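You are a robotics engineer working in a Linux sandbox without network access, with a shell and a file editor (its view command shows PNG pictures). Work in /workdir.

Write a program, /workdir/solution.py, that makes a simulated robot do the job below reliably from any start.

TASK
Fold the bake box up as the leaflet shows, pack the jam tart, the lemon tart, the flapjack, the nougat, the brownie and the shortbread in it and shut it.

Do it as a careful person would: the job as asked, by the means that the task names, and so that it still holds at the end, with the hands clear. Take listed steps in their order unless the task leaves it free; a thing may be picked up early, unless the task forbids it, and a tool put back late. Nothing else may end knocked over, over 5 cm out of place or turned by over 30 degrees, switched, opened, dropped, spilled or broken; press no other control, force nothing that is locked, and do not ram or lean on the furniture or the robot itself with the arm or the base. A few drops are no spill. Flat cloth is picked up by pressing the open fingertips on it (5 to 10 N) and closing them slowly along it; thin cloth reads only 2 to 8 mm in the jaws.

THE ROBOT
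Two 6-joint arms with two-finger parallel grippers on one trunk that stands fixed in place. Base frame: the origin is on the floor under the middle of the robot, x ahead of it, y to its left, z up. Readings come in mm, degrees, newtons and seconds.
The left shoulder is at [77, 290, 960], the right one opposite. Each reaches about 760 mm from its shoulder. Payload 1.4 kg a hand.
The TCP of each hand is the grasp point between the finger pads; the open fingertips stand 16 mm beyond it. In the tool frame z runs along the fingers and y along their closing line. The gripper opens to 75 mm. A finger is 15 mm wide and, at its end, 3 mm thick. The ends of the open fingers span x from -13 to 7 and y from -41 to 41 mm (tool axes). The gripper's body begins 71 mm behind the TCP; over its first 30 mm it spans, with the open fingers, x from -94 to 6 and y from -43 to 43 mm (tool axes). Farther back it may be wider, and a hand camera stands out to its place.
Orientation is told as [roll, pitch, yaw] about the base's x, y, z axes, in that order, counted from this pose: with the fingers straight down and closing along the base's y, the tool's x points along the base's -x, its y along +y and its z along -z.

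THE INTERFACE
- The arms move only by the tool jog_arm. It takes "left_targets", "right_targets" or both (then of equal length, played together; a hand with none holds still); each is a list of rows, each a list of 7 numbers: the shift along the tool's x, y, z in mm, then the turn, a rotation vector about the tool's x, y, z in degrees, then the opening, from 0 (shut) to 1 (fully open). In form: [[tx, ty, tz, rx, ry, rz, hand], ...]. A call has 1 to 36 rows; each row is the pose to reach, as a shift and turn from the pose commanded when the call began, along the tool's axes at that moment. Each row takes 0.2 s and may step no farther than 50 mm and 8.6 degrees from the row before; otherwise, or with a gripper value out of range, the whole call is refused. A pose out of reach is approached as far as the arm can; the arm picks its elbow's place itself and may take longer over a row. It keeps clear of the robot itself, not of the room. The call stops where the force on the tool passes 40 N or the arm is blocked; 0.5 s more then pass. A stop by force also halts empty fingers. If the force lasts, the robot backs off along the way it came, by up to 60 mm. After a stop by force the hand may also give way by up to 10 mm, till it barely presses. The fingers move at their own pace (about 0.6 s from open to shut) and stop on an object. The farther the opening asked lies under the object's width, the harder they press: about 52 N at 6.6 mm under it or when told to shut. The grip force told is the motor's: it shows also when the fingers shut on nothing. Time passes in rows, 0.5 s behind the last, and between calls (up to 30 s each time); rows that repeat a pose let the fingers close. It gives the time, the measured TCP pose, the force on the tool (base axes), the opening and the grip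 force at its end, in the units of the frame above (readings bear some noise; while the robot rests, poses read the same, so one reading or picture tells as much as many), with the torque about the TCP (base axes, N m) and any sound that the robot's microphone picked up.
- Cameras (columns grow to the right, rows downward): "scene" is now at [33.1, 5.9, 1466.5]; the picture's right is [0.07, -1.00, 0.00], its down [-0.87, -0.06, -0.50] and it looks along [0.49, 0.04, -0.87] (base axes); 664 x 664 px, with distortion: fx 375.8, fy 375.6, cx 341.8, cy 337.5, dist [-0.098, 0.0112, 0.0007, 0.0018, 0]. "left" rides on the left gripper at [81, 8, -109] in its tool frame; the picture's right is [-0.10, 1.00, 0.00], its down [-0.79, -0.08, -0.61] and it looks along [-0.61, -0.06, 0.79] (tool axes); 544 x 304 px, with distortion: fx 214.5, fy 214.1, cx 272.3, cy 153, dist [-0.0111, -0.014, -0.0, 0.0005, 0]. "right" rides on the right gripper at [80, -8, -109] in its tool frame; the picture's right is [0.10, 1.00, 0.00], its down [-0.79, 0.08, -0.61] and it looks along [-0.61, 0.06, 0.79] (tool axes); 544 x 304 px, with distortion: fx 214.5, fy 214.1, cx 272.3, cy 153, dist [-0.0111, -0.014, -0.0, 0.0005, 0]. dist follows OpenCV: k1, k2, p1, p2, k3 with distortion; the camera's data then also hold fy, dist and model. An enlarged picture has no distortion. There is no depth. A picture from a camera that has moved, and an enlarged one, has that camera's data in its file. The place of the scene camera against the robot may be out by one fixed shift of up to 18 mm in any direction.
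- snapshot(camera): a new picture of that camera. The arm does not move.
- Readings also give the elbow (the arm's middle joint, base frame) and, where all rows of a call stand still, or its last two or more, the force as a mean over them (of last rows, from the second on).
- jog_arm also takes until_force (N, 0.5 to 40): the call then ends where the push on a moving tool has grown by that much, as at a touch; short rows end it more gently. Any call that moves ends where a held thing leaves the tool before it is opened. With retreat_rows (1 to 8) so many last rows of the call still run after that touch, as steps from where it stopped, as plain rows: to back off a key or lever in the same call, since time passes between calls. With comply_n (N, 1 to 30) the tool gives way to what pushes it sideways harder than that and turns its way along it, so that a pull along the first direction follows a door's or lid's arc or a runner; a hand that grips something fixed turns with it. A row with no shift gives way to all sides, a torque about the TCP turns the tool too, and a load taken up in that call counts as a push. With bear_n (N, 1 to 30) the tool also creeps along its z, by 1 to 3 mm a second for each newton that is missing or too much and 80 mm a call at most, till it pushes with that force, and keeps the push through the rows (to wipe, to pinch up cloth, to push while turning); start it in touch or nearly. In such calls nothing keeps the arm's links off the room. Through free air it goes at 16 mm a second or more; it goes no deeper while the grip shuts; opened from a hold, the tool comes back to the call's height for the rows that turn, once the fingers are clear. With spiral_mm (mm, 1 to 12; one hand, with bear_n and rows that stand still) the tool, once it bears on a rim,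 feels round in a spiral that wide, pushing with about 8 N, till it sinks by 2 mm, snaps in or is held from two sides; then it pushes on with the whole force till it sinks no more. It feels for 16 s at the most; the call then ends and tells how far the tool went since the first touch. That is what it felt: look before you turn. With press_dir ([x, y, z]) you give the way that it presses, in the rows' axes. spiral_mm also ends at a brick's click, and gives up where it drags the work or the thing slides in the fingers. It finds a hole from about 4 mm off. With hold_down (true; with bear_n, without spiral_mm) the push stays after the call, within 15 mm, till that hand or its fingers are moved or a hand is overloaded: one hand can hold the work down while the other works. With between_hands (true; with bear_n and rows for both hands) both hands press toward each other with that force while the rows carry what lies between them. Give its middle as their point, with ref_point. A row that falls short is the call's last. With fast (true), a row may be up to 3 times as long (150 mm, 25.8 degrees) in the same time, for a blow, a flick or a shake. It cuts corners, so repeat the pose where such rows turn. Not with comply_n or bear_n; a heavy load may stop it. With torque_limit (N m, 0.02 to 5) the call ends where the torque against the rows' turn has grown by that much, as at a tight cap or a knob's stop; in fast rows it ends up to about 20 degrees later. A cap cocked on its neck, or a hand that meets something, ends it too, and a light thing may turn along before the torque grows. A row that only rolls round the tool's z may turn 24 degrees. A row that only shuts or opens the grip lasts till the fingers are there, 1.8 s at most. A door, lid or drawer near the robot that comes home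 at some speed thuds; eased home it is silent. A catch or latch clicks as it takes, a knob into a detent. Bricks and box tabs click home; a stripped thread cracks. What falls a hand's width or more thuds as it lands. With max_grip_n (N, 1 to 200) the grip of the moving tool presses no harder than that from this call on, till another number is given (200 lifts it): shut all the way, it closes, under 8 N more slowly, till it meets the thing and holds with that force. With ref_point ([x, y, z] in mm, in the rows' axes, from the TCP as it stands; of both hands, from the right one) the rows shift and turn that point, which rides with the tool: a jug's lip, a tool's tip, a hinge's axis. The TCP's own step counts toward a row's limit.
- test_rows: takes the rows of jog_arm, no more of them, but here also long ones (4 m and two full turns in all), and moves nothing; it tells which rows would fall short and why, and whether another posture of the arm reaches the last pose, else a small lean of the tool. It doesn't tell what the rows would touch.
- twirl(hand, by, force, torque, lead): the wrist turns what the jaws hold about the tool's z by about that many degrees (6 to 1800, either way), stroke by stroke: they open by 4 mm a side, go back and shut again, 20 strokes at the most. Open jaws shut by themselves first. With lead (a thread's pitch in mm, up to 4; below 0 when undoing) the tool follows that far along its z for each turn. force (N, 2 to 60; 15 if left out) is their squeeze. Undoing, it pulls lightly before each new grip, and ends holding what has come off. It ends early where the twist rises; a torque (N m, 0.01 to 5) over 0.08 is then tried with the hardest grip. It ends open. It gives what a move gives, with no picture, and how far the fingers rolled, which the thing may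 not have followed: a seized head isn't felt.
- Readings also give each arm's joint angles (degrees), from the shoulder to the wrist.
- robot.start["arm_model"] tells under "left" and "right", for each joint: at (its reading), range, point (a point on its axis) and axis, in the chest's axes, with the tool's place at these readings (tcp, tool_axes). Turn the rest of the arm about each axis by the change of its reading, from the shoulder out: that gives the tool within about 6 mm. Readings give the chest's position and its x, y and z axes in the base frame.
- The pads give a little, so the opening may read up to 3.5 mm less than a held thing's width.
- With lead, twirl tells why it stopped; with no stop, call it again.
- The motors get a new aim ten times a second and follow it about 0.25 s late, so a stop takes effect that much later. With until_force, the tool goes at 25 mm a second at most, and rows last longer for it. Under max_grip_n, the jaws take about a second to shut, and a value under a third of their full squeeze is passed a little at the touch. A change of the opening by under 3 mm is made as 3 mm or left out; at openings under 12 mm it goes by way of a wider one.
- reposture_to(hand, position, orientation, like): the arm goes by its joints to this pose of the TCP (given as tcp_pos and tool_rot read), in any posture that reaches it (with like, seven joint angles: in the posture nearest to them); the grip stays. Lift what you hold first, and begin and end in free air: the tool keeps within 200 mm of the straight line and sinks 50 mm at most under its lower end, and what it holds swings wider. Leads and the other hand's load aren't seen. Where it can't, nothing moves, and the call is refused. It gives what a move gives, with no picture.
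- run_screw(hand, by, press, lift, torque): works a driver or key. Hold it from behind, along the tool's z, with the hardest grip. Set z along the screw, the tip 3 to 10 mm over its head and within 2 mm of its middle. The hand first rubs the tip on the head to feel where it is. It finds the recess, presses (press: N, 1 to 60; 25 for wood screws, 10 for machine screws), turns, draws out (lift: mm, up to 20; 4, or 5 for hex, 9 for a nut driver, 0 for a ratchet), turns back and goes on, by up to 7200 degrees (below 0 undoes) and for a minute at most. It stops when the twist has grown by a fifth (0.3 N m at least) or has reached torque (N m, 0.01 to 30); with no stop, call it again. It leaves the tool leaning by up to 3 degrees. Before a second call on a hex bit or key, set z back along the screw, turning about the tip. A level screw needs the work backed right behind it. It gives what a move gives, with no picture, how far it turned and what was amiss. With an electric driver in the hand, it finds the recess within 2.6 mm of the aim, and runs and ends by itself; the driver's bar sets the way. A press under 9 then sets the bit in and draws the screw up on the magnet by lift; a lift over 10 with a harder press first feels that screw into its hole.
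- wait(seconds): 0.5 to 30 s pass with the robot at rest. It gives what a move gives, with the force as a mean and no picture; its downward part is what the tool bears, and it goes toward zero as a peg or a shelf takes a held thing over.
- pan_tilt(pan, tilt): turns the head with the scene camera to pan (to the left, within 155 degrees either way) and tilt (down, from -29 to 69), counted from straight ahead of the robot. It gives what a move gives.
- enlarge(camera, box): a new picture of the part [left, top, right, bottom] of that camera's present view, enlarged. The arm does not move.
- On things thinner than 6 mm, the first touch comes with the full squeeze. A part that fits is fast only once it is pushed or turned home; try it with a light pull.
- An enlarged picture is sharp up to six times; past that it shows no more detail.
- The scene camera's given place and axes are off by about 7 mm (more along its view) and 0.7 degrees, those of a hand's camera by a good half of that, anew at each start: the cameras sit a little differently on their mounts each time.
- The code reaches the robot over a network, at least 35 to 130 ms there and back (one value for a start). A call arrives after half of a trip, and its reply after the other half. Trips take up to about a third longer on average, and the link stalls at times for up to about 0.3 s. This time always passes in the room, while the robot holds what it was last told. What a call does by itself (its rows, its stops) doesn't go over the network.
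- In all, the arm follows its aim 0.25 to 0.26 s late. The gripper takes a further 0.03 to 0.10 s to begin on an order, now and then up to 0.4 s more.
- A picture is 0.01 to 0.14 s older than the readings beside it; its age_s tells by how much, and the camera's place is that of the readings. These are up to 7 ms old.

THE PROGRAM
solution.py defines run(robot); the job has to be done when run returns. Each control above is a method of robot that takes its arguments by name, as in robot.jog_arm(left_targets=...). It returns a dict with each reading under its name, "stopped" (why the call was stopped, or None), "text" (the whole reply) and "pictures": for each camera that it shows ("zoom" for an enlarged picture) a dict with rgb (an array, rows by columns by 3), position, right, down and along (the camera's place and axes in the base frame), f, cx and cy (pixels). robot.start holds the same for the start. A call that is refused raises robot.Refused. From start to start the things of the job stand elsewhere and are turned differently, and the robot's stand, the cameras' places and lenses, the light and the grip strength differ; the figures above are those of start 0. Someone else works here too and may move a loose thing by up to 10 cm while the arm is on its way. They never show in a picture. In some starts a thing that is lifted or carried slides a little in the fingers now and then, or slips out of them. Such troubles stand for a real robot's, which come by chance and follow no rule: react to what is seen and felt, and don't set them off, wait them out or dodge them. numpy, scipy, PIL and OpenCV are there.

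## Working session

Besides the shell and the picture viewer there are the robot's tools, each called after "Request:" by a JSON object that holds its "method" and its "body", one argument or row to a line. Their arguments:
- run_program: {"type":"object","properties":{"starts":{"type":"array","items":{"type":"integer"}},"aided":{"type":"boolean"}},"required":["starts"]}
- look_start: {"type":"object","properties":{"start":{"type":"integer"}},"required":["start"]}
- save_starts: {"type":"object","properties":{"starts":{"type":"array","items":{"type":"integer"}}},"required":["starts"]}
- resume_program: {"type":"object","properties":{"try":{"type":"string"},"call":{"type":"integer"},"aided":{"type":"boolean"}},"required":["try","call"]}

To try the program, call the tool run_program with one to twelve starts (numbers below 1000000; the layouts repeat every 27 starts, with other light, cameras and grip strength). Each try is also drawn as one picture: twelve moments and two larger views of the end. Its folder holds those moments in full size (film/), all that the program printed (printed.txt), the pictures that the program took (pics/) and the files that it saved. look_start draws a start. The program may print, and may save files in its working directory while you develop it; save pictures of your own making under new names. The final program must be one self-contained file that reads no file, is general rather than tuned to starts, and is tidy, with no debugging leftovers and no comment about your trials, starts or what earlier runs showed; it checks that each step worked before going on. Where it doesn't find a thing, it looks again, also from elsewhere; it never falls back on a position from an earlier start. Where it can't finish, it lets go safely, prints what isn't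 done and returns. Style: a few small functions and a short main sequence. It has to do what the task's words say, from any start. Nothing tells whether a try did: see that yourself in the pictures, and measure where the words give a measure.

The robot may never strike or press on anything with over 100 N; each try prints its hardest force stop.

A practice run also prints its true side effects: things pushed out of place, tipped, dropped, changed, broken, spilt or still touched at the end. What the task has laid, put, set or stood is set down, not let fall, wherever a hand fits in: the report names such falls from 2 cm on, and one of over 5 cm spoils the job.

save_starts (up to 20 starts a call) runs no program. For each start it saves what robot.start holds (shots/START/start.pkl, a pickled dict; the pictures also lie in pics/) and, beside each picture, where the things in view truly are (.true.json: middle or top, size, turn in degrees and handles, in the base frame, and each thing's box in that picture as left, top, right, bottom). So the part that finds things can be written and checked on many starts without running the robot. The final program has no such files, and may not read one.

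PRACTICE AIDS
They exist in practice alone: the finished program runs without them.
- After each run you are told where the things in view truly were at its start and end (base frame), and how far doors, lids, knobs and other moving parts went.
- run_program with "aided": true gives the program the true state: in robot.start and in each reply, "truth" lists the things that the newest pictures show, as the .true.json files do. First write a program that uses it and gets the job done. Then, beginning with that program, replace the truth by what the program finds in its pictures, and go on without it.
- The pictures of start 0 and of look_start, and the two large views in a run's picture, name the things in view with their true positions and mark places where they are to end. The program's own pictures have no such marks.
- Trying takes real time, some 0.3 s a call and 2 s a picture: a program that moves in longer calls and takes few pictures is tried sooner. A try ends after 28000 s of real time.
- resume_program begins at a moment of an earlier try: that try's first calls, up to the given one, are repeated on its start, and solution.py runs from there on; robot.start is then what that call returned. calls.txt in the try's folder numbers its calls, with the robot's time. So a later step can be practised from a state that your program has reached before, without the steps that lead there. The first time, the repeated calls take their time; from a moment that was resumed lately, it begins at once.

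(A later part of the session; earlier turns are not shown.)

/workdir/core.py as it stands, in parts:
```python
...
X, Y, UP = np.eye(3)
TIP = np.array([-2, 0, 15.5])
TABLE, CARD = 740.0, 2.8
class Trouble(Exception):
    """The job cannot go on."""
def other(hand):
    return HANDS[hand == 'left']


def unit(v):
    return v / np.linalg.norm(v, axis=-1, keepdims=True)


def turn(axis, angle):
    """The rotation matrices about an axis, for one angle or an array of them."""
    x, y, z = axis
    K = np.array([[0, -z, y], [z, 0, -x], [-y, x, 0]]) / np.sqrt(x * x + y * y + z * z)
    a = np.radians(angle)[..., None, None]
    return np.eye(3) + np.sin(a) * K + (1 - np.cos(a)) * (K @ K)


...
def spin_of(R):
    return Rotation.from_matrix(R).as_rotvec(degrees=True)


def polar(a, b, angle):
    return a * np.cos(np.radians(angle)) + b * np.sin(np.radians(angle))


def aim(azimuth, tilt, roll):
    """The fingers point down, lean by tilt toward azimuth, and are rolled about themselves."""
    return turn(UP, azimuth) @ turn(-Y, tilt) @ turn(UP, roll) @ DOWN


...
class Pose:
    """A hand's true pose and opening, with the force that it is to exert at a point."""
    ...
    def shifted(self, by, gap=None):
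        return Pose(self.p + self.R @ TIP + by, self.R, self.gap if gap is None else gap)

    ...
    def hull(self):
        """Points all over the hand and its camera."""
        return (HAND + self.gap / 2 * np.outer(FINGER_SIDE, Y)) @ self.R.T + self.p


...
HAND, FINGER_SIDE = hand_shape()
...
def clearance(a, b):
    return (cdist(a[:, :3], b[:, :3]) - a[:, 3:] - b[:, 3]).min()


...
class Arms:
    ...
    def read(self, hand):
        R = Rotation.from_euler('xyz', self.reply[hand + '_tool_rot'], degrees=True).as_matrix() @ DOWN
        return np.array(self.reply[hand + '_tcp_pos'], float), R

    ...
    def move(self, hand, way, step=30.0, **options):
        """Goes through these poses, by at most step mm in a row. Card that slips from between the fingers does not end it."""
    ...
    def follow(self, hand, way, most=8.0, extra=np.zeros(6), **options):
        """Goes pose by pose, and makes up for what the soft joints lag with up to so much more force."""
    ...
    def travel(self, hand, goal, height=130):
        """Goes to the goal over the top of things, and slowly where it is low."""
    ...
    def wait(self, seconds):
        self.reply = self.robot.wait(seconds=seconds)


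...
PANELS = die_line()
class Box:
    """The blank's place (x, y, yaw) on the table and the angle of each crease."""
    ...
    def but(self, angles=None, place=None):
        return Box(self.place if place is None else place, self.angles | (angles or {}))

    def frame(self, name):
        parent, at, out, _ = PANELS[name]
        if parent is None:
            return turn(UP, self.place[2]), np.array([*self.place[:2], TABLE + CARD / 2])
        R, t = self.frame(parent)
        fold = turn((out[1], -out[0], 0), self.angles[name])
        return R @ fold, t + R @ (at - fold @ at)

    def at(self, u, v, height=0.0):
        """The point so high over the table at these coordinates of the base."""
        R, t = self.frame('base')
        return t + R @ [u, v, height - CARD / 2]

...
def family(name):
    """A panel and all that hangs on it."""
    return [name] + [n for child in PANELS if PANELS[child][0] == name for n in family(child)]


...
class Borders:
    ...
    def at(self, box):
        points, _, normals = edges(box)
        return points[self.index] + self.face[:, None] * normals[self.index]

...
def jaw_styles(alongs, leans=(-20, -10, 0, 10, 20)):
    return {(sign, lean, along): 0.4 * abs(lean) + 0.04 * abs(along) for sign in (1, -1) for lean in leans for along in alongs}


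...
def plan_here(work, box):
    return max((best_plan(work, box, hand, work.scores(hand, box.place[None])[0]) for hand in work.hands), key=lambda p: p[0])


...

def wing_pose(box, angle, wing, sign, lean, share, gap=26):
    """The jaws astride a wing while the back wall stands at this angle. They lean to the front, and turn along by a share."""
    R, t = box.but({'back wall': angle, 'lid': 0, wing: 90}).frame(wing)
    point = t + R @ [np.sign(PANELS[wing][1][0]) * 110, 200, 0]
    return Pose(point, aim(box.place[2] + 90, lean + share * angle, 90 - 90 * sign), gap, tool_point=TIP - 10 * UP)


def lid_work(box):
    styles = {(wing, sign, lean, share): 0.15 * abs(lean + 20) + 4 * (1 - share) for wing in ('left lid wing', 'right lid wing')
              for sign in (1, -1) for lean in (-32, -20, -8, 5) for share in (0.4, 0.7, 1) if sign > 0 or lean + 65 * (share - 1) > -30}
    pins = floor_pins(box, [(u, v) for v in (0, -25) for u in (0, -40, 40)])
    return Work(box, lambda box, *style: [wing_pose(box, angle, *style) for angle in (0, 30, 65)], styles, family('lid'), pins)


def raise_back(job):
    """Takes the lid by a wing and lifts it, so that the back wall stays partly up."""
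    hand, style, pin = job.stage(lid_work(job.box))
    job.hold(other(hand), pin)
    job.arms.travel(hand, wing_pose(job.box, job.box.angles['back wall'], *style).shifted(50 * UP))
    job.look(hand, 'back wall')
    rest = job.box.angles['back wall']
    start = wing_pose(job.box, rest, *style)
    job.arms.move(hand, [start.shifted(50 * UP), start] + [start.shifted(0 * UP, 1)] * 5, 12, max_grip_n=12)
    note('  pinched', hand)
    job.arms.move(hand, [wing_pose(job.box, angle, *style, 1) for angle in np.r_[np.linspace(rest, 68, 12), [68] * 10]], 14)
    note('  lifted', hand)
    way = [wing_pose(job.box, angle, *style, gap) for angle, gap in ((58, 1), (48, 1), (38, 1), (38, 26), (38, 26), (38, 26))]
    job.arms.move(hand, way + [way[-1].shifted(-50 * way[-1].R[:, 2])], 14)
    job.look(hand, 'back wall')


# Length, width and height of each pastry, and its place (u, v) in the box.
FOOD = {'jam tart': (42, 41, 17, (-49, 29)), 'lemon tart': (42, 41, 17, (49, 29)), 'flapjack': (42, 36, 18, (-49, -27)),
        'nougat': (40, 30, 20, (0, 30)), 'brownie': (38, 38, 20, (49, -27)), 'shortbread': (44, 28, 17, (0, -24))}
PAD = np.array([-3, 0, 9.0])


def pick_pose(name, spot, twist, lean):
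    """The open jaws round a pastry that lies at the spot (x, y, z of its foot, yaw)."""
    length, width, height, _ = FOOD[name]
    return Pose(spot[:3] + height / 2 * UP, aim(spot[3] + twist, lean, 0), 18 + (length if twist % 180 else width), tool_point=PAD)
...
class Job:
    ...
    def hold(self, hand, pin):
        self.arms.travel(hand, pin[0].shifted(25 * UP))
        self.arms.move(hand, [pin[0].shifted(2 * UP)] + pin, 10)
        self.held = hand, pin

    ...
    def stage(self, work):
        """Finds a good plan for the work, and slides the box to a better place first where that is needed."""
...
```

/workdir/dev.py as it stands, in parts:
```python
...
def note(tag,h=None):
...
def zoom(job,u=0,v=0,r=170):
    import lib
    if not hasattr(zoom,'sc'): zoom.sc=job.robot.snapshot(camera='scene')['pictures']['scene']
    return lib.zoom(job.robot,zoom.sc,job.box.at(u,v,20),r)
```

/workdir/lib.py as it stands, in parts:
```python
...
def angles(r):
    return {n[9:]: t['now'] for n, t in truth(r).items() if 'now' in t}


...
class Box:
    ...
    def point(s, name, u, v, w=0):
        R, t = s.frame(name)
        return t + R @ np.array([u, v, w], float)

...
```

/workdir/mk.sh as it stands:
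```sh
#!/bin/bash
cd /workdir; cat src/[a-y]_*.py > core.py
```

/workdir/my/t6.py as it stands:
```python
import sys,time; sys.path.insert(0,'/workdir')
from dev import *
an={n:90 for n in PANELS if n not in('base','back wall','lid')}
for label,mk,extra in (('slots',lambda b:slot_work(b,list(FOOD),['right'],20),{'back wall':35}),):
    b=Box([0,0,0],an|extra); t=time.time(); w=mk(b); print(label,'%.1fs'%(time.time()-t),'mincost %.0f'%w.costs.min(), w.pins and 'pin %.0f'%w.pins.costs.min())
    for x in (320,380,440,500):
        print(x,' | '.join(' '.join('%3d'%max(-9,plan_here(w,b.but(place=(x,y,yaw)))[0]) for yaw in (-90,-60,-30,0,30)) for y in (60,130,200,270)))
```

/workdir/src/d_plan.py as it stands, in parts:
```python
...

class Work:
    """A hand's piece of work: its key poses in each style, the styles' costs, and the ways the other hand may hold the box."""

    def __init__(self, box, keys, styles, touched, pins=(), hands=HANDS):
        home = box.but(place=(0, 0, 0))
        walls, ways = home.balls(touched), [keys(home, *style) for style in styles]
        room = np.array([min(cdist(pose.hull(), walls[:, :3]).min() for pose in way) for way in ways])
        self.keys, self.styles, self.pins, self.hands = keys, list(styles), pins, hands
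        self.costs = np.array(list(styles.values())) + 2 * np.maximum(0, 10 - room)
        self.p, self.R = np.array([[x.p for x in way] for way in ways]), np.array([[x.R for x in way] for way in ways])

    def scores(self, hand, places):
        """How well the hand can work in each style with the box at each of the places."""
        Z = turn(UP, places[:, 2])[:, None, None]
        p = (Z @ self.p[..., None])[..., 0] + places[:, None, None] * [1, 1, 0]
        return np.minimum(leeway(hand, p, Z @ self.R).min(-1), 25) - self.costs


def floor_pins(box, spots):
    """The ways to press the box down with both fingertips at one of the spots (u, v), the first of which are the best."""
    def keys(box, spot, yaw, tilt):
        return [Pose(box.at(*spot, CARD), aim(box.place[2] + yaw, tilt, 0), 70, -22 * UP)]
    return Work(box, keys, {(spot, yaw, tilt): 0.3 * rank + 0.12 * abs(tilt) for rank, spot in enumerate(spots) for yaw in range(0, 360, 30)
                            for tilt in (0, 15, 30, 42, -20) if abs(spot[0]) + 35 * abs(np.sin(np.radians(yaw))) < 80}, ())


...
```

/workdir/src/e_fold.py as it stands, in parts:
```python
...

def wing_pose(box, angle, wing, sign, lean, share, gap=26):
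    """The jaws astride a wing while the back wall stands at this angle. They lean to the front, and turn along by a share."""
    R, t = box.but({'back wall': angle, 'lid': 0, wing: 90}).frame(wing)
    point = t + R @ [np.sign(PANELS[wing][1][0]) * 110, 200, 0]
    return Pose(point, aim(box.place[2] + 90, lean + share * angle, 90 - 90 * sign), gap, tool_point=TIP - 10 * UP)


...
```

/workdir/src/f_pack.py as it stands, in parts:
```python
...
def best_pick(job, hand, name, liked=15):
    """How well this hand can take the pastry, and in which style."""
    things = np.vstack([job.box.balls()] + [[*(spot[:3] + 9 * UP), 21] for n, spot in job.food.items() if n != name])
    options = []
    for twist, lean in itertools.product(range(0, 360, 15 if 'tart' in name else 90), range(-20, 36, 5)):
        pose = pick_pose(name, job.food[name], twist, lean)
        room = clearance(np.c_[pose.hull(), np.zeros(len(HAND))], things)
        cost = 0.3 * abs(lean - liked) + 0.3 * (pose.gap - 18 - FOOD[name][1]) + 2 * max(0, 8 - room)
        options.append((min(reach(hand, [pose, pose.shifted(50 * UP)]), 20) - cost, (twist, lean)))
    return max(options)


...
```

```bash
cd /workdir; python3 - <<'EOF'
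s=open('src/e_fold.py').read()
a=s.index("def wing_pose")
s=s[:a]+'''def lift_pose(box, angle, roll, toward, tilt, back=0, force=0):
    """The shut fingers bear on the foot of the lid flap, or keep back from it, while the back wall stands at this angle."""
    R, t = box.but({'back wall': angle, 'lid': 0}).frame('lid')
    return Pose(t + R @ [0, 270 + back, min(angle / 5, 7) - 1], aim(box.place[2] + toward, tilt, roll - toward), 2,
                force * (R[:, 2] * min(angle / 60, 0.25) - R[:, 1]))


def lift_work(box):
    def keys(box, *style):
        return [lift_pose(box, angle, *style, back) for angle, back in ((0, 18), (45, 25), (86, 0))]
    styles = {(roll, toward, tilt): 0.2 * (30 - tilt) + 0.05 * abs(toward + 90)
              for roll in range(0, 360, 30) for toward in range(-150, -20, 30) for tilt in (15, 30)}
    pins = floor_pins(box.but({'back wall': 90}), [(u, v) for v in (-10, -25, 10) for u in (0, -30, 30)])
    return Work(box, keys, styles, PANELS, pins)


def raise_back(job):
    """Bears on the far end of the lid and swings it up, so that the back wall stays partly raised."""
    hand, style, pin = job.stage(lift_work(job.box))
    job.hold(other(hand), pin)
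    for force in (4, 6, 8):
        rest = job.box.angles['back wall']
        job.arms.travel(hand, lift_pose(job.box, rest, *style, 20).shifted(20 * UP))
        job.look(hand, 'back wall')
        way = [lift_pose(job.box, rest, *style, back).shifted(-3 * UP) for back in (18, 18, 0)]
        way += [lift_pose(job.box, angle, *style, 0, force) for angle in np.r_[[rest] * 3, np.linspace(rest, 88, 24), [88] * 10]]
        for k in range(0, len(way), 5):
            job.arms.move(hand, way[k:k + 5], 12)
            job.look(None)
        note('  lifted', hand)
        job.arms.move(hand, [lift_pose(job.box, angle, *style, back, push) for angle, back, push in
                             ((78, 0, 3), (68, 0, 3), (58, 0, 2), (50, 0, 1), (45, 25, 0))], 12)
        job.look(hand, 'back wall')
        if job.box.angles['back wall'] > 30:
            return
    raise Trouble('the back wall does not stay up')
'''
open('src/e_fold.py','w').write(s)
s=open('src/d_plan.py').read()
s=s.replace("70, -22 * UP)","70, -17 * UP)")
open('src/d_plan.py','w').write(s)
EOF
./mk.sh; sed -i "s/in (('slots'.*/in (('lift',lift_work,{}),):/" my/t6.py; python3 my/t6.py
```

```text
lift 0.3s mincost 0 pin 0
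320  -9  13  22  24  -9 |  -9   8  22  23  -9 |  -9   3  22  22  -9 |  -9  -3  15  22  -9
380  -9  -9  22  23  11 |  -9  -9  22  23   6 |  -9  -9  20  22   1 |  -9  -9   9  12   1
440  -9  -9  22  23  23 |  -9  -9  19  23  23 |  -9  -9   5  19  16 |  -9  -9  -9   9   6
500  -9  -9  11  23  20 |  -9  -9  -4  17  18 |  -9  -9  -9  12  13 |  -9  -9  -9  -9  -9
```

Request:
{"method": "resume_program", "body": {
  "try": "054_start18",
  "call": 339,
  "aided": true
}}

```text
start 18: the program ran to its end; ended at 972 s after 72 calls; force stops 0; side effects: none; picture: runs/056_start18/film.png
truly, at the start (base frame, mm): bake box middle [405.0, 189.0, 741.0], turned -89.0 degrees; jam tart middle [385.0, -54.0, 752.0], turned -176.0 degrees; bake box inside top [407.0, 189.0, 743.0], turned -89.0 degrees; lemon tart middle [309.0, -53.0, 752.0], turned 172.0 degrees; flapjack middle [384.0, -129.0, 753.0], turned -177.0 degrees; nougat middle [308.0, -128.0, 754.0], turned 176.0 degrees; brownie middle [383.0, -204.0, 754.0], turned -173.0 degrees; shortbread middle [307.0, -203.0, 752.0], turned 174.0 degrees; baking tray middle [346.0, -129.0, 744.0], turned 179.0 degrees; bake box right front ear middle [304.0, 72.0, 741.0], turned to -0.0 degrees (shut 90.0, open 0.0); bake box front wall middle [305.0, 187.0, 741.0], turned to -0.0 degrees (shut 90.0, open 0.0); bake box right side middle [407.0, 73.0, 741.0], turned to 0.0 degrees (shut 90.0, open 0.0); bake box wall top middle [278.0, 186.0, 741.0], turned to -0.0 degrees (shut 90.0, open 0.0); bake box inner wall middle [251.0, 186.0, 741.0], turned to 0.0 degrees (shut 90.0, open 0.0); bake box right back ear middle [507.0, 75.0, 741.0], turned to 0.0 degrees (shut 90.0, open 0.0); bake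 box left front ear middle [300.0, 302.0, 741.0], turned to -0.0 degrees (shut 90.0, open 0.0)
truly, at the end (base frame, mm): bake box middle [307.0, 207.0, 741.0], turned -29.0 degrees; jam tart middle [385.0, -54.0, 752.0], turned -176.0 degrees; bake box inside top [308.0, 208.0, 743.0], turned -29.0 degrees; lemon tart middle [309.0, -53.0, 752.0], turned 172.0 degrees; flapjack middle [384.0, -129.0, 753.0], turned -177.0 degrees; nougat middle [308.0, -128.0, 754.0], turned 176.0 degrees; brownie middle [383.0, -204.0, 754.0], turned -173.0 degrees; shortbread middle [307.0, -203.0, 752.0], turned 174.0 degrees; bake box left lid wing middle [321.0, 410.0, 791.0], turned to 93.9 degrees (shut 90.0, open 0.0); bake box lid flap middle [424.0, 420.0, 818.0], turned to 100.6 degrees (shut 90.0, open 0.0); bake box left back ear middle [286.0, 302.0, 765.0], turned to 89.5 degrees (shut 90.0, open 0.0); bake box lid middle [398.0, 373.0, 774.0], turned to 20.5 degrees (shut 90.0, open 0.0); bake box left side middle [227.0, 251.0, 765.0], turned to 90.0 degrees (shut 90.0, open 0.0); bake box back wall middle [355.0, 295.0, 743.0], turned to 3.6 degrees (shut 90.0, open 0.0); bake box right lid wing middle [471.0, 328.0, 791.0], turned to 95.8 degrees (shut 90.0, open 0.0); bake box right back ear middle [400.0, 240.0, 765.0], turned to 88.9 degrees (shut 90.0, open 0.0)
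truly, parts that move: bake box right front ear turns from 90 (shut) to 0 (open) degrees: -0 at the start, -0 to -0 on the way, -0 at the end; bake box front wall turns from 90 (shut) to 0 (open) degrees: -0 at the start, -0 to 89.4 on the way, 89.4 at the end; bake box right side turns from 90 (shut) to 0 (open) degrees: 0 at the start, 0 to 89.7 on the way, 89.7 at the end; bake box wall top turns from 90 (shut) to 0 (open) degrees: -0 at the start, -0 to 94.6 on the way, 94.5 at the end; bake box inner wall turns from 90 (shut) to 0 (open) degrees: 0 at the start, 0 to 84.6 on the way, 84.6 at the end; bake box right back ear turns from 90 (shut) to 0 (open) degrees: 0 at the start, 0 to 88.9 on the way, 88.9 at the end; bake box left front ear turns from 90 (shut) to 0 (open) degrees: -0 at the start, -0 to -0 on the way, -0 at the end; bake box left lid wing turns from 90 (shut) to 0 (open) degrees: 93.9 at the start, 93.9 to 93.9 on the way, 93.9 at the end
874   look LLW 94 LBE 90 LF 101 LS 90 RBE 89 RLW 96 [307 206 -29   0] 
874 plan 22 left (0, -30, 30)   
891   look [-1.8 -3.1 -3.7] IW 84 FW 89 WT 95 RS 90  
894   look   
896   look LID 7  
898   look LID 25  
900   look LID 55  
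902   look   
904   look   
906   look   
907   look   
907   lifted   g 2.3 f 0
911   look   
914   look [-1.6 -0.1  0.4] LID 15  
917   look   
919   look LID 34  
922   look LID 48  
924   look LID 57  
926   look BW 2  
927   look   
929   look   
931   look   
931   lifted   g 2.3 f 0
935   look   
938   look [-1.6  0.7 -0.6]   
941   look LID 28  
943   look LID 41  
945   look LID 49  
946   look LID 58  
948   look   
950   look   
952   look   
953   look   
953   lifted   g 2.3 f 0
957   look   
the back wall does not stay up
972   look LID 20 BW 4  
{'B': 0, 'FW': 89, 'WT': 94, 'IW': 85, 'BW': 4, 'LID': 20, 'LF': 101, 'LS': 90, 'LFE': 90, 'LBE': 90, 'LLW': 94, 'RS': 90, 'RFE': 90, 'RBE': 89, 'RLW': 96}
```

```bash
cd /workdir; python3 - <<'EOF'
s=open('src/e_fold.py').read()
a=s.index("\n\ndef lift_pose")
open('src/e_fold.py','w').write(s[:a])
EOF
cat > src/g_shut.py <<'EOF'


def push_pose(box, point, force, roll, toward, tilt):
    """The shut fingers at a point and with a force that are told as (backward, up) from the foot of the back wall."""
    return Pose(box.at(0, 76.5 + point[0], point[1]), aim(box.place[2] + toward, tilt, roll - toward), 2, box.at(0, *force[:2]) - box.at(0, 0))


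def lid_end(box, beyond=0, above=0):
    """The lid's far end, as (backward, up) from the foot of the back wall."""
    wall, lid = box.angles['back wall'], box.angles['back wall'] + box.angles['lid']
    return 47.2 * polar(X, Y, wall) + (143.3 + beyond) * polar(X, Y, lid) + above * polar(Y, -X, lid)


def swing_way(box, style, end):
    """The fingers come from behind under the lid's end and swing round the back wall's foot; at 157 degrees the lid is shut."""
    start = np.maximum(lid_end(box) + [8, -28, 0], [-np.inf, 8, 0])
    first, way = np.degrees(np.arctan2(start[1], start[0])), [push_pose(box, start + 22 * X, (0, 0), *style)]
    for angle in np.linspace(first, end, 26):
        radius = np.interp(angle, [125, 134, 146, 157], [153, 149, 140, 130])
        radius = np.interp(angle - first, [0, 25], [np.linalg.norm(start), radius])
        way.append(push_pose(box, radius * polar(X, Y, angle), min(1.5, (angle - first) / 20) * polar(Y, -X, angle), *style))
    return way


PUSH_STYLES = {(roll, toward, tilt): 0.2 * (30 - tilt) + 0.08 * abs(toward + 90)
               for roll in range(0, 360, 30) for toward in range(-150, -20, 30) for tilt in (15, 30)}


def lift_work(box):
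    def keys(box, *style):
        return [push_pose(box, point, (0, 0), *style) for point in ((212, 0), (140, 135), (5, 153))]
    return Work(box, keys, PUSH_STYLES, PANELS, floor_pins(box.but({'back wall': 60, 'lid': 45}), [(u, v) for v in (-10, -25, 10) for u in (0, -30, 30)]))


def raise_back(job):
    """Bears on the foot of the lid flap to lift the lid off the table, then pushes the back wall up from behind."""
    def lift(angle, beyond, force):
        box = job.box.but({'lid': angle})
        return push_pose(box, lid_end(box, beyond, min(angle / 5, 7) - 1), -force * polar(X, Y, angle - 10), *style)
    hand, style, pin = job.stage(lift_work(job.box))
    job.hold(other(hand), pin)
    for force in (4, 5, 6, 7, 8):
        rest = job.box.angles['lid']
        job.arms.travel(hand, lift(rest, 25, 0).shifted(20 * UP))
        job.look(hand, 'back wall', 'lid')
        if job.box.angles['back wall'] > 15:
            return
        rest = job.box.angles['lid']
        if lid_end(job.box)[1] < 35:
            way = [lift(rest, 20, 0)] * 2 + [lift(angle, 3, force) for angle in np.r_[[rest] * 4, np.linspace(rest, 62, 16), [62] * 10]]
            way += [lift(50, 3, 3), lift(38, 3, 2), lift(28, 3, 1), lift(25, 25, 0)]
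        else:
            way = swing_way(job.box, style, 88)
            way += way[-1:] * 12 + [pose.shifted(0 * UP) for pose in way[::-2]]
        for k in range(0, len(way), 5):
            job.arms.move(hand, way[k:k + 5], 12)
            job.look(None)
        job.look(hand, 'back wall', 'lid')
    raise Trouble('the back wall does not stay up')


def backstop(box, roll, toward, tilt):
    """The shut fingers stand on the table in front of the box."""
    pose = Pose(box.at(0, -84, 0), aim(box.place[2] + toward, tilt, roll), 2, -10 * UP)
    return [pose.shifted(box.at(0, -20, 10) - box.at(0, 0)), pose]


def shut_work(box):
    def keys(box, *style):
        return [push_pose(box, point, (0, 0), *style) for point in (lid_end(box) + [30, -28, 0], (-120, 50), (0, 153))]
    styles = itertools.product(range(-90, 91, 30), (50, 70, 90, 110, 130), (45, 38, 30))
    stops = Work(box, backstop, {style: 0.1 * abs(style[1] - 90) + 0.3 * (45 - style[2]) for style in styles}, ['front wall'])
    return Work(box, keys, PUSH_STYLES, PANELS, stops)


def shut(job):
    """Pushes the back wall upright and the lid over and down, while the other hand keeps the box from sliding."""
    arms = job.arms
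    hand, style, pin = job.stage(shut_work(job.box))
    job.hold(other(hand), pin)
    arms.travel(hand, swing_way(job.box, style, 157)[0], 200)
    job.look(hand)
    way = swing_way(job.box, style, 157)
    for k in range(0, len(way), 2):
        arms.move(hand, way[k:k + 2], 10)
        job.look(None)
        if k in (12, 20, 22, 24, 26):
            zoom(job)
    for force in (6, 12, 20):
        arms.move(hand, [push_pose(job.box, (-120, 50), (0, -force), *style)] * 3, 10)
        note('  press %.0f' % force, hand)
    arms.move(hand, [way[-1], way[-1].shifted(60 * UP)], 10)
EOF
./mk.sh; sed -i "s/in (('lift'.*/in (('lift',lift_work,{}),('shut',shut_work,{'back wall':24,'lid':20})):/" my/t6.py; python3 my/t6.py; python3 -c "
from core import *
for t in (30,38,45): print(t,[round(backstop(Box([0,0,0]),r,90,t)[1].hull()[HAND[:,2]<-60,2].min()-740) for r in (0,30,60,90)])"
```

```text
lift 0.3s mincost 0 pin 0
320  -9  11  22  25  -9 |  -9  11  20  23  -9 |  -9   8  20  22  -9 |  -9  -1  20  20  -9
380  -9  -9  20  25   9 |  -9  -9  20  22   9 |  -9  -9  20  22   6 |  -9  -9  15  12   0
440  -9  -9  20  22  22 |  -9  -9  20  22  15 |  -9  -9   3  19  11 |  -9  -9  -9   9   6
500  -9  -9   9  22  14 |  -9  -9  -6  17  11 |  -9  -9  -9  12   8 |  -9  -9  -9  -9  -9
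shut 0.1s mincost 0 pin 0
320  -9  -9  -2  25   6 |  -9  -9  -6  25   6 |  -9  -9  -9  22   6 |  -9  -9  -9  21   6
380  -9  -6  17  25  22 |  -9  -6  17  24  22 |  -9  -9  17  22  22 |  -9  -9  15  21  18
440  -9  -9  20  25  23 |  -9  -9  20  22  20 |  -9  -9  15  22  20 |  -9  -9  -2  20   9
500  -9  -9  13  22  20 |  -9  -9   5  22  18 |  -9  -9  -9  16  -5 |  -9  -9  -9  20  -9
30 [47, 49, 50, 48]
38 [26, 28, 37, 35]
45 [7, 9, 25, 23]
```

```bash
cd /workdir; python3 - <<'EOF'
s=open('src/g_shut.py').read()
a=s.index("def backstop"); b=s.index("def shut(job)")
s=s[:a]+'''def backstop(box, roll, toward, tilt):
    """The shut fingers come to stand on the table just in front of the box."""
    pose, inward = Pose(box.at(0, -81, 0), aim(box.place[2] + toward, tilt, roll), 2, -10 * UP), box.at(0, 1) - box.at(0, 0)
    depths = (pose.hull() - pose.point) @ inward
    low = depths[pose.hull()[:, 2] < TABLE + 55].max()
    pose = Pose(pose.point - low * inward, pose.R, 2, pose.force)
    pose.overhang = depths.max() - low
    return [pose.shifted(10 * UP - 15 * inward), pose]


def shut_work(box):
    def keys(box, *style):
        return [push_pose(box, point, (0, 0), *style) for point in (lid_end(box) + [30, -28, 0], (-120, 50), (0, 153))]
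    stops = {style: 0.1 * abs(style[1] - 90) for style in itertools.product(range(-120, 121, 15), range(50, 131, 20), (26, 34, 41))
             if backstop(box, *style)[1].overhang < 12}
    return Work(box, keys, PUSH_STYLES, PANELS, Work(box, backstop, stops, family('front wall')))


'''+s[b:]
open('src/g_shut.py','w').write(s)
s=open('src/d_plan.py').read()
s=s.replace("min(cdist(pose.hull(), walls[:, :3]).min() for pose in way)","min(room_round(pose, walls) for pose in way)")
s=s.replace('''class Work:''','''def room_round(pose, balls):
    """How far the hand keeps from these balls, and its body from what may lie on the table."""
    hull = pose.hull()
    return min(clearance(np.c_[hull, np.full(len(hull), -1.5)], balls), hull[FINGER_SIDE == 0, 2].min() - TABLE - 22)


class Work:''')
open('src/d_plan.py','w').write(s)
s=open('src/f_pack.py').read()
s=s.replace("        room = clearance(np.c_[pose.hull(), np.zeros(len(HAND))], things)\n","").replace("max(0, 8 - room)","max(0, 8 - room_round(pose, things))")
open('src/f_pack.py','w').write(s)
EOF
./mk.sh; python3 my/t6.py | tail -5
```

```text
shut 0.2s mincost 0 pin 0
320  -9  -9  -9  22   6 |  -9  -9  -9  22   6 |  -9  -9  -9  21   6 |  -9  -9  -9  21   6
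380  -9  -5  12  23  21 |  -9  -6  15  15  21 |  -9  -9  15  22  21 |  -9  -9   9  19  10
440  -9  -9  20  21  21 |  -9  -9  20  22  20 |  -9  -9  12  22  20 |  -9  -9  -2  16  -9
500  -9  -9   7  22  20 |  -9  -9   5  21   9 |  -9  -9  -9  11  -9 |  -9  -9  -9  12  -9
```

Request:
{"method": "resume_program", "body": {
  "try": "054_start18",
  "call": 339,
  "aided": true
}}

```text
start 18: the program ran to its end; ended at 1019 s after 131 calls; force stops 0; side effects: none; picture: runs/057_start18/film.png
truly, at the start (base frame, mm): bake box middle [405.0, 189.0, 741.0], turned -89.0 degrees; jam tart middle [385.0, -54.0, 752.0], turned -176.0 degrees; bake box inside top [407.0, 189.0, 743.0], turned -89.0 degrees; lemon tart middle [309.0, -53.0, 752.0], turned 172.0 degrees; flapjack middle [384.0, -129.0, 753.0], turned -177.0 degrees; nougat middle [308.0, -128.0, 754.0], turned 176.0 degrees; brownie middle [383.0, -204.0, 754.0], turned -173.0 degrees; shortbread middle [307.0, -203.0, 752.0], turned 174.0 degrees; baking tray middle [346.0, -129.0, 744.0], turned 179.0 degrees; bake box right front ear middle [304.0, 72.0, 741.0], turned to -0.0 degrees (shut 90.0, open 0.0); bake box front wall middle [305.0, 187.0, 741.0], turned to -0.0 degrees (shut 90.0, open 0.0); bake box right side middle [407.0, 73.0, 741.0], turned to 0.0 degrees (shut 90.0, open 0.0); bake box wall top middle [278.0, 186.0, 741.0], turned to -0.0 degrees (shut 90.0, open 0.0); bake box inner wall middle [251.0, 186.0, 741.0], turned to 0.0 degrees (shut 90.0, open 0.0); bake box right back ear middle [507.0, 75.0, 741.0], turned to 0.0 degrees (shut 90.0, open 0.0); bake box left front ear middle [300.0, 302.0, 741.0], turned to -0.0 degrees (shut 90.0, open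 0.0)
truly, at the end (base frame, mm): bake box middle [308.0, 208.0, 741.0], turned -29.0 degrees; jam tart middle [385.0, -54.0, 752.0], turned -176.0 degrees; bake box inside top [309.0, 209.0, 743.0], turned -29.0 degrees; lemon tart middle [309.0, -53.0, 752.0], turned 172.0 degrees; flapjack middle [384.0, -129.0, 753.0], turned -177.0 degrees; nougat middle [308.0, -128.0, 754.0], turned 176.0 degrees; brownie middle [383.0, -204.0, 754.0], turned -173.0 degrees; shortbread middle [307.0, -203.0, 752.0], turned 174.0 degrees; bake box left lid wing middle [307.0, 384.0, 814.0], turned to 94.0 degrees (shut 90.0, open 0.0); bake box lid flap middle [401.0, 377.0, 866.0], turned to 101.2 degrees (shut 90.0, open 0.0); bake box lid middle [388.0, 354.0, 801.0], turned to 49.4 degrees (shut 90.0, open 0.0); bake box left back ear middle [286.0, 303.0, 765.0], turned to 90.0 degrees (shut 90.0, open 0.0); bake box left side middle [228.0, 251.0, 765.0], turned to 90.0 degrees (shut 90.0, open 0.0); bake box back wall middle [356.0, 296.0, 743.0], turned to 3.3 degrees (shut 90.0, open 0.0); bake box right lid wing middle [457.0, 302.0, 814.0], turned to 95.8 degrees (shut 90.0, open 0.0); bake box right back ear middle [400.0, 241.0, 765.0], turned to 89.4 degrees (shut 90.0, open 0.0)
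truly, parts that move: bake box right front ear turns from 90 (shut) to 0 (open) degrees: -0 at the start, -0 to -0 on the way, -0 at the end; bake box front wall turns from 90 (shut) to 0 (open) degrees: -0 at the start, -0 to 89.4 on the way, 89.4 at the end; bake box right side turns from 90 (shut) to 0 (open) degrees: 0 at the start, 0 to 89.7 on the way, 89.7 at the end; bake box wall top turns from 90 (shut) to 0 (open) degrees: -0 at the start, -0 to 94.6 on the way, 94.5 at the end; bake box inner wall turns from 90 (shut) to 0 (open) degrees: 0 at the start, 0 to 84.6 on the way, 84.6 at the end; bake box right back ear turns from 90 (shut) to 0 (open) degrees: 0 at the start, 0 to 101.3 on the way, 89.4 at the end; bake box left front ear turns from 90 (shut) to 0 (open) degrees: -0 at the start, -0 to -0 on the way, -0 at the end; bake box left lid wing turns from 90 (shut) to 0 (open) degrees: 93.9 at the start, 93.9 to 94.1 on the way, 94 at the end
874   look LLW 94 LBE 90 LF 101 LS 90 RBE 89 RLW 96 [307 206 -29   0] 
874 plan 20 left (0, -30, 30)   
890   look [-1.3 -2.8 -3. ] IW 84 FW 89 WT 95 RS 90  
893   look   
895   look LID 5  
896   look LID 16  
898   look LID 53  
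900   look LID 64  
902   look   
904   look LID 30  
906   look   
906   look   
908   look [-1.2 -0.9  0.1]   
911   look LID 40  
912   look LID 58  
914   look LID 64  
916   look LID 75  
917   look LID 91  
919   look RBE 94  
921   look   
922   look   
925   look LID 72  
928   look LID 48  
930   look RBE 89  
930   look   
933   look [-1.1 -0.3 -1.7]   
936   look LID 52  
938   look LID 64  
939   look LID 73  
941   look LID 84  
943   look LID 93  
944   look RBE 101  
946   look   
948   look   
951   look LID 77  
953   look LID 55  
955   look LID 49 RBE 89  
955   look   
958   look [-1.3 -0.5  0.3]   
961   look LID 54  
962   look LID 65  
964   look LID 74  
966   look LID 85  
968   look LID 93  
969   look RBE 100  
971   look   
973   look   
975   look LID 77  
978   look LID 56  
980   look LID 50 RBE 89  
980   look   
982   look [-0.3  0.1 -1.1]   
985   look LID 54  
987   look LID 65  
989   look LID 74  
990   look LID 84  
992   look LID 93  
994   look RBE 101  
996   look   
997   look   
1000   look LID 77 RBE 89  
1003   look LID 56  
1005   look LID 50  
1005   look   
the back wall does not stay up
1019   look BW 3 [308 208 -29   0] 
{'B': 0, 'FW': 89, 'WT': 94, 'IW': 85, 'BW': 3, 'LID': 49, 'LF': 101, 'LS': 90, 'LFE': 90, 'LBE': 90, 'LLW': 94, 'RS': 90, 'RFE': 90, 'RBE': 89, 'RLW': 96}
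```

```bash
cd /workdir; python3 - <<'EOF'
s=open('src/g_shut.py').read()
b=s.index("def backstop")
s='''

def wing_pose(box, angle, wing, sign, lean, share, gap=26):
    """The jaws astride a wing while the back wall stands at this angle. They lean to the front, and turn along by a share."""
    side = np.sign(PANELS[wing][1][0])
    R, t = box.but({'back wall': angle, 'lid': 0, wing: 97}).frame(wing)
    axes = R @ turn(UP, side * (lean + (share - 1) * angle)) @ np.column_stack([-sign * Y, sign * side * UP, -side * X])
    return Pose(t + R @ [110 * side, 190, 0], axes, gap, tool_point=TIP - 10 * UP)


def wing_work(box):
    styles = {(wing, sign, lean, share): 0.15 * abs(lean + 20) + 20 * (1 - share) for wing in ('left lid wing', 'right lid wing')
              for sign in (1, -1) for lean in (-35, -25, -15, 0) for share in (0.6, 0.8, 1) if sign > 0 or lean + 65 * (share - 1) > -30}
    pins = floor_pins(box, [(u, v) for v in (15, -10) for u in (0, -25, 25, -40, 40)])
    return Work(box, lambda box, *style: [wing_pose(box, angle, *style) for angle in (0, 35, 68)], styles, family('lid'), pins)


def raise_back(job):
    """Takes the lid by a wing and lifts it, so that the back wall stays partly up."""
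    hand, style, pin = job.stage(wing_work(job.box))
    job.hold(other(hand), pin)
    job.arms.travel(hand, wing_pose(job.box, job.box.angles['back wall'], *style).shifted(50 * UP))
    job.look(hand, 'back wall')
    rest = job.box.angles['back wall']
    start = wing_pose(job.box, rest, *style)
    job.arms.move(hand, [start.shifted(-40 * start.R[:, 2]), start] + [start.shifted(0 * UP, 1)] * 5, 12, max_grip_n=9)
    note('  pinched', hand)
    job.arms.follow(hand, [wing_pose(job.box, angle, *style, 1) for angle in np.linspace(rest, 68, 7)], 3)
    job.arms.wait(3)
    note('  lifted', hand)
    way = [wing_pose(job.box, angle, *style, gap) for angle, gap in ((56, 1), (44, 1), (32, 1), (32, 26), (32, 26), (32, 26))]
    job.arms.move(hand, way + [way[-1].shifted(-50 * way[-1].R[:, 2])], 14)
    job.look(hand, 'back wall')


def push_pose(box, point, force, roll, toward, tilt):
    """The shut fingers at a point and with a force that are told as (backward, up) from the foot of the back wall."""
    return Pose(box.at(0, 76.5 + point[0], point[1]), aim(box.place[2] + toward, tilt, roll - toward), 2, box.at(0, *force[:2]) - box.at(0, 0))


def on_lid(wall, lid, along=143.3):
    """The point so far along the lid, as (backward, up) from the foot of the back wall."""
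    return 47.2 * polar(X, Y, wall) + along * polar(X, Y, wall + lid)


def swing_way(box, *style):
    """The fingers push the lid's end until the back wall stands, then draw the lid forward and down."""
    wall, lid = box.angles['back wall'], box.angles['lid']
    points = [on_lid(angle, lid) + [back, -below, 0] for angle, back, below in np.linspace((wall, 6, 27), (85, 3, 24), 12)]
    points += [on_lid(90, angle, np.interp(angle, [0, 25, 90], [119, 106, 124])) + CARD * Y for angle in np.linspace(lid + 5, 90, 15)]
    return [push_pose(box, points[0] + 25 * X, (0, 0), *style)] + [push_pose(box, p, 1.2 * unit(np.cross(UP, p)), *style) for p in points]


'''+s[b:]
s=s.replace('''    def keys(box, *style):
        return [push_pose(box, point, (0, 0), *style) for point in (lid_end(box) + [30, -28, 0], (-120, 50), (0, 153))]
''','''    styles = {(roll, toward, tilt): 0.2 * (30 - tilt) + 0.08 * abs(toward + 90)
              for roll in range(0, 360, 30) for toward in range(-150, -20, 30) for tilt in (15, 30)}
''').replace("Work(box, keys, PUSH_STYLES, PANELS,","Work(box, lambda *style: swing_way(*style)[::9], styles, PANELS,")
s=s.replace("swing_way(job.box, style, 157)","swing_way(job.box, *style)")
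open('src/g_shut.py','w').write(s)
EOF
./mk.sh; python3 -c "
from dev import *
b=Box([0,0,0])
for w in ('left lid wing','right lid wing'):
  for sg in (1,-1):
    P=wing_pose(b,40,w,sg,-20,.6); print(np.linalg.det(P.R).round(2),spin_of(P.R.T@aim(90,-20+24,90-90*sg)),P.point)
"; sed -i "s/in (('lift'.*/in (('wing',wing_work,{}),('shut',shut_work,{'back wall':26,'lid':-3})):/" my/t6.py; python3 my/t6.py
```

```text
1.0 [ 7.5 71.9  0. ] [-85.3 149.4 831.1]
1.0 [ -7.5 -71.9   0. ] [-85.3 149.4 831.1]
1.0 [-7.5 71.9  0. ] [ 85.3 149.4 831.1]
1.0 [  7.5 -71.9   0. ] [ 85.3 149.4 831.1]
wing 0.5s mincost 3 pin 0
320  -3  -3  -9  -9  -9 |  -3  -9  -9  -1  -9 |  -9  -9  -9  -9  -9 |  -9  -9  -9  -9  -9
380  -9  -3  -9  -9  -9 |  -9  -3  -9  -7  -9 |  -9  -7  -9  -9  -9 |  -9  -9  -9  -9  -9
440  -9  -8  -9  -9  -4 |  -9  -5  -9  -9  -9 |  -9  -9  -9  -2  -9 |  -9  -9  -9  -9  -9
500  -9  -9  -9  -9  -9 |  -9  -9  -9  -9  -9 |  -9  -9  -9  -9  -9 |  -9  -9  -9  -9  -9
shut 0.6s mincost 0 pin 0
320  -9  -9  -9  20  -7 |  -9  -9  -9  20  -7 |  -9  -9  -9  19  -7 |  -9  -1  -9  19  -7
380  -9  -9  15  21  17 |  -9  -9  15  19  10 |  -9  -9  15  20  13 |  -9  -9   7  17  12
440  -9  -9  17  19  17 |  -9  -9  10  20  17 |  -9  -9  -4  20  17 |  -9  -9  -9  14  -9
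500  -9  -9   5  20  18 |  -9  -9  -6  20   9 |  -9  -9  -9   8  -9 |  -9  -9  -9  12  -9
```

```bash
cd /workdir; sed -i 's/turn(UP, side \* (lean + (share - 1) \* angle))/turn(UP, side * ((1 - share) * angle - lean))/' src/g_shut.py; ./mk.sh;  python3 my/t6.py | head -5
```

```text
wing 0.5s mincost 1 pin 0
320  -3   2  -2  -9  -3 |   1  -9  -1  -8  -9 |   1  -9  -7   0  -7 |  -9  -9  -9  -4  -9
380  -9  -3  -9   4  -9 |  -9  -3   2  -9  -1 |  -9  -1  -8   6  -8 |  -9  -9  -9  -9  -9
440  -9  -9   0   6  -6 |  -9  -9  -9  13  -8 |  -9  -9  -9  -4   0 |  -9  -9  -9  -9  -9
500  -9  -9  -9  -9  -9 |  -9  -9  -9  -9  -9 |  -9  -9  -9  -9  -2 |  -9  -9  -9  -9  -9
```

```bash
cd /workdir; python3 - <<'EOF'
s=open('src/g_shut.py').read()
b=s.index("def push_pose")
s='''

def lift_pose(box, wall, flap, sign, lean, along, gap=26):
    """The jaws astride the lid flap, with the back wall and the flap at these angles."""
    R, t = box.but({'back wall': wall, 'lid': 0, 'lid flap': flap}).frame('lid flap')
    return Pose(t + R @ [along, 281, 0], R @ turn(UP, lean) @ np.column_stack([sign * X, sign * UP, -Y]), gap)


def lift_work(box):
    def keys(box, *style):
        return [lift_pose(box, 0, 98, *style), lift_pose(box, 55, 88, *style), lift_pose(box, 24, 112, *style)]
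    return Work(box, keys, jaw_styles((-20, 0, 20)), family('lid'), floor_pins(box, [(u, v) for v in (15, -10) for u in (0, -25, 25)]))


def raise_back(job):
    """Takes the lid by its flap and lifts it, so that the back wall stays partly up."""
    hand, style, pin = job.stage(lift_work(job.box))
    job.hold(other(hand), pin)
    start = lift_pose(job.box, job.box.angles['back wall'], 98, *style)
    job.arms.travel(hand, start.shifted(-45 * start.R[:, 2]))
    job.look(hand, 'back wall')
    rest = job.box.angles['back wall']
    start = lift_pose(job.box, rest, 98, *style)
    job.arms.move(hand, [start.shifted(-45 * start.R[:, 2]), start] + [start.shifted(0 * UP, 1)] * 5, 12, max_grip_n=15)
    note('  pinched', hand)
    job.arms.follow(hand, [lift_pose(job.box, *angles, *style, 1) for angles in np.linspace((rest, 98), (55, 88), 7)], 3)
    job.arms.wait(4)
    job.look(None)
    note('  lifted', hand)
    way = [lift_pose(job.box, wall, flap, *style, gap) for wall, flap, gap in [(40, 100, 1), (24, 112, 1)] + [(24, 112, 30)] * 3]
    job.arms.move(hand, way + [way[-1].shifted(-45 * way[-1].R[:, 2])], 14)
    job.look(hand, 'back wall')


'''+s[b:]
open('src/g_shut.py','w').write(s)
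EOF
./mk.sh; python3 -c "
from dev import *
P=lift_pose(Box([0,0,0]),0,90,1,0,0); print(np.linalg.det(P.R),P.R,P.point)"; sed -i "s/'wing',wing_work/'lift',lift_work/" my/t6.py; python3 my/t6.py | head -5
```

```text
1.0 [[ 1.  0.  0.]
 [ 0. -1. -0.]
 [ 0.  0. -1.]] [  0.  267.  755.4]
lift 0.3s mincost 0 pin 0
320  -6  -9   3  -4  -9 |  -9  -9   5   3  -9 |  -9  -9   5   8  -7 |  -5  -9   5   8  -7
380  -9   3   3  -9  -9 |  -9   3   8  -9  -9 |  -9   0   8   2  -9 |  -9  -9  -9  -9  -7
440  -9  -9   0  -9  -9 |  -9  -3   0  -9  -9 |  -9   0   0  -4  -2 |  -9  -9  -9  -9  -9
500  -9  -9   0  -9  -9 |  -9  -9   2  -9  -9 |  -9  -9  -9  -9  -5 |  -9  -9  -9  -9  -9
```

```bash
cd /workdir; cat > my/t7.py <<'EOF'
import sys,time; sys.path.insert(0,'/workdir')
from dev import *
an={n:90 for n in PANELS if n not in('base','back wall','lid')}
b=Box([0,0,0],an)
for pk,fl,rel,pins in ((55,88,(24,112),0),(45,85,(15,110),1),(45,85,(15,110),2)):
    def keys(box, *style): return [lift_pose(box, 0, 98, *style), lift_pose(box, *rel, *style), lift_pose(box, pk, fl, *style)]
    w=Work(b,keys,jaw_styles((-40,0,40),(-30,-20,-10,0,10,20,30)),family('lid'),pins and floor_pins(b,[(u, v) for v in ((15, -10) if pins==1 else (0,-20,-35)) for u in (0, -25, 25,-45,45)]))
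    print(pk,fl,pins)
    for x in (320,380,440):
        print(x,' | '.join(' '.join('%3d'%max(-9,plan_here(w,b.but(place=(x,y,yaw)))[0]) for yaw in (-60,-45,-30,-15,0,15)) for y in (60,130,200,270)))
EOF
python3 my/t7.py
```

```text
55 88 0
320  25  25  23  18   8  -9 |  25  25  25  23  15  -2 |  25  25  25  25  23   0 |  25  25  25  25  24   3
380  19  23  23  19  12  -8 |  19  23  25  23  17   5 |  19  23  25  25  21  12 |  16  23  25  25  25  19
440   8  15  23  19  13   0 |   5  17  23  21  17  11 |   3  15  23  25  21  17 |  -9  11  19  23  25  21
45 85 1
320  15  19  23  23  19   0 |  14  19  23  25  24   1 |  13  19  23  25  24   9 |   7   9  10  11  10   7
380  19  23  25  22  20   6 |  19  23  25  25  22  17 |  19  23  23  23  23  19 |  -9  -9  -9  -9  -9  -9
440   8  15  23  21  17  12 |   5  17  23  25  21  17 |   3   9   9  10   7   8 |  -9  -9  -9  -9  -9  -9
45 85 2
320  23  25  25  23  19   0 |  23  25  25  25  24   1 |  22  25  25  25  24   9 |  10  10  20  21  19  10
380  19  23  25  22  20   6 |  19  23  25  25  22  17 |  19  23  25  25  25  19 |   8  -9  -9  -9   8   8
440   8  15  23  21  17  12 |   5  17  23  25  21  17 |   3  15  19  19  11  11 |  -9  -9  -9  -9  -9  -9
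```

```bash
cd /workdir; python3 - <<'EOF'
s=open('src/g_shut.py').read()
s=s.replace("lift_pose(box, 55, 88, *style), lift_pose(box, 24, 112, *style)]","lift_pose(box, 17, 110, *style), lift_pose(box, 48, 86, *style)]")
s=s.replace("jaw_styles((-20, 0, 20)), family('lid'), floor_pins(box, [(u, v) for v in (15, -10) for u in (0, -25, 25)]))","jaw_styles((-35, 0, 35)), family('lid'), floor_pins(box, [(u, v) for v in (5, -20) for u in (0, -35, 35)]))")
s=s.replace("(55, 88), 7)","(48, 86), 7)").replace("[(40, 100, 1), (24, 112, 1)] + [(24, 112, 30)] * 3","[(32, 100, 1), (17, 110, 1)] + [(17, 110, 30)] * 3")
open('src/g_shut.py','w').write(s)
EOF
./mk.sh; python3 my/t6.py | head -5
```

```text
lift 0.2s mincost 0 pin 0
320  11  11  19  14  -9 |   9   9  19  20  -8 |  -9   8  19  24  -5 |   6   5  19   9  -5
380  -9  18  24  17  -7 |  -9  18  24  21  -1 |  -9  18  24  24  -1 |  -9  -9  -9  -9   0
440  -9  -9  23  15  -9 |  -9  -3  23  19   2 |  -9   2  17   8   7 |  -9  -9  -9  -9  -9
500  -9  -9  15  13  -9 |  -9  -9  15   6  -1 |  -9  -9  -9  -9  -9 |  -9  -9  -1  -9  -9
```

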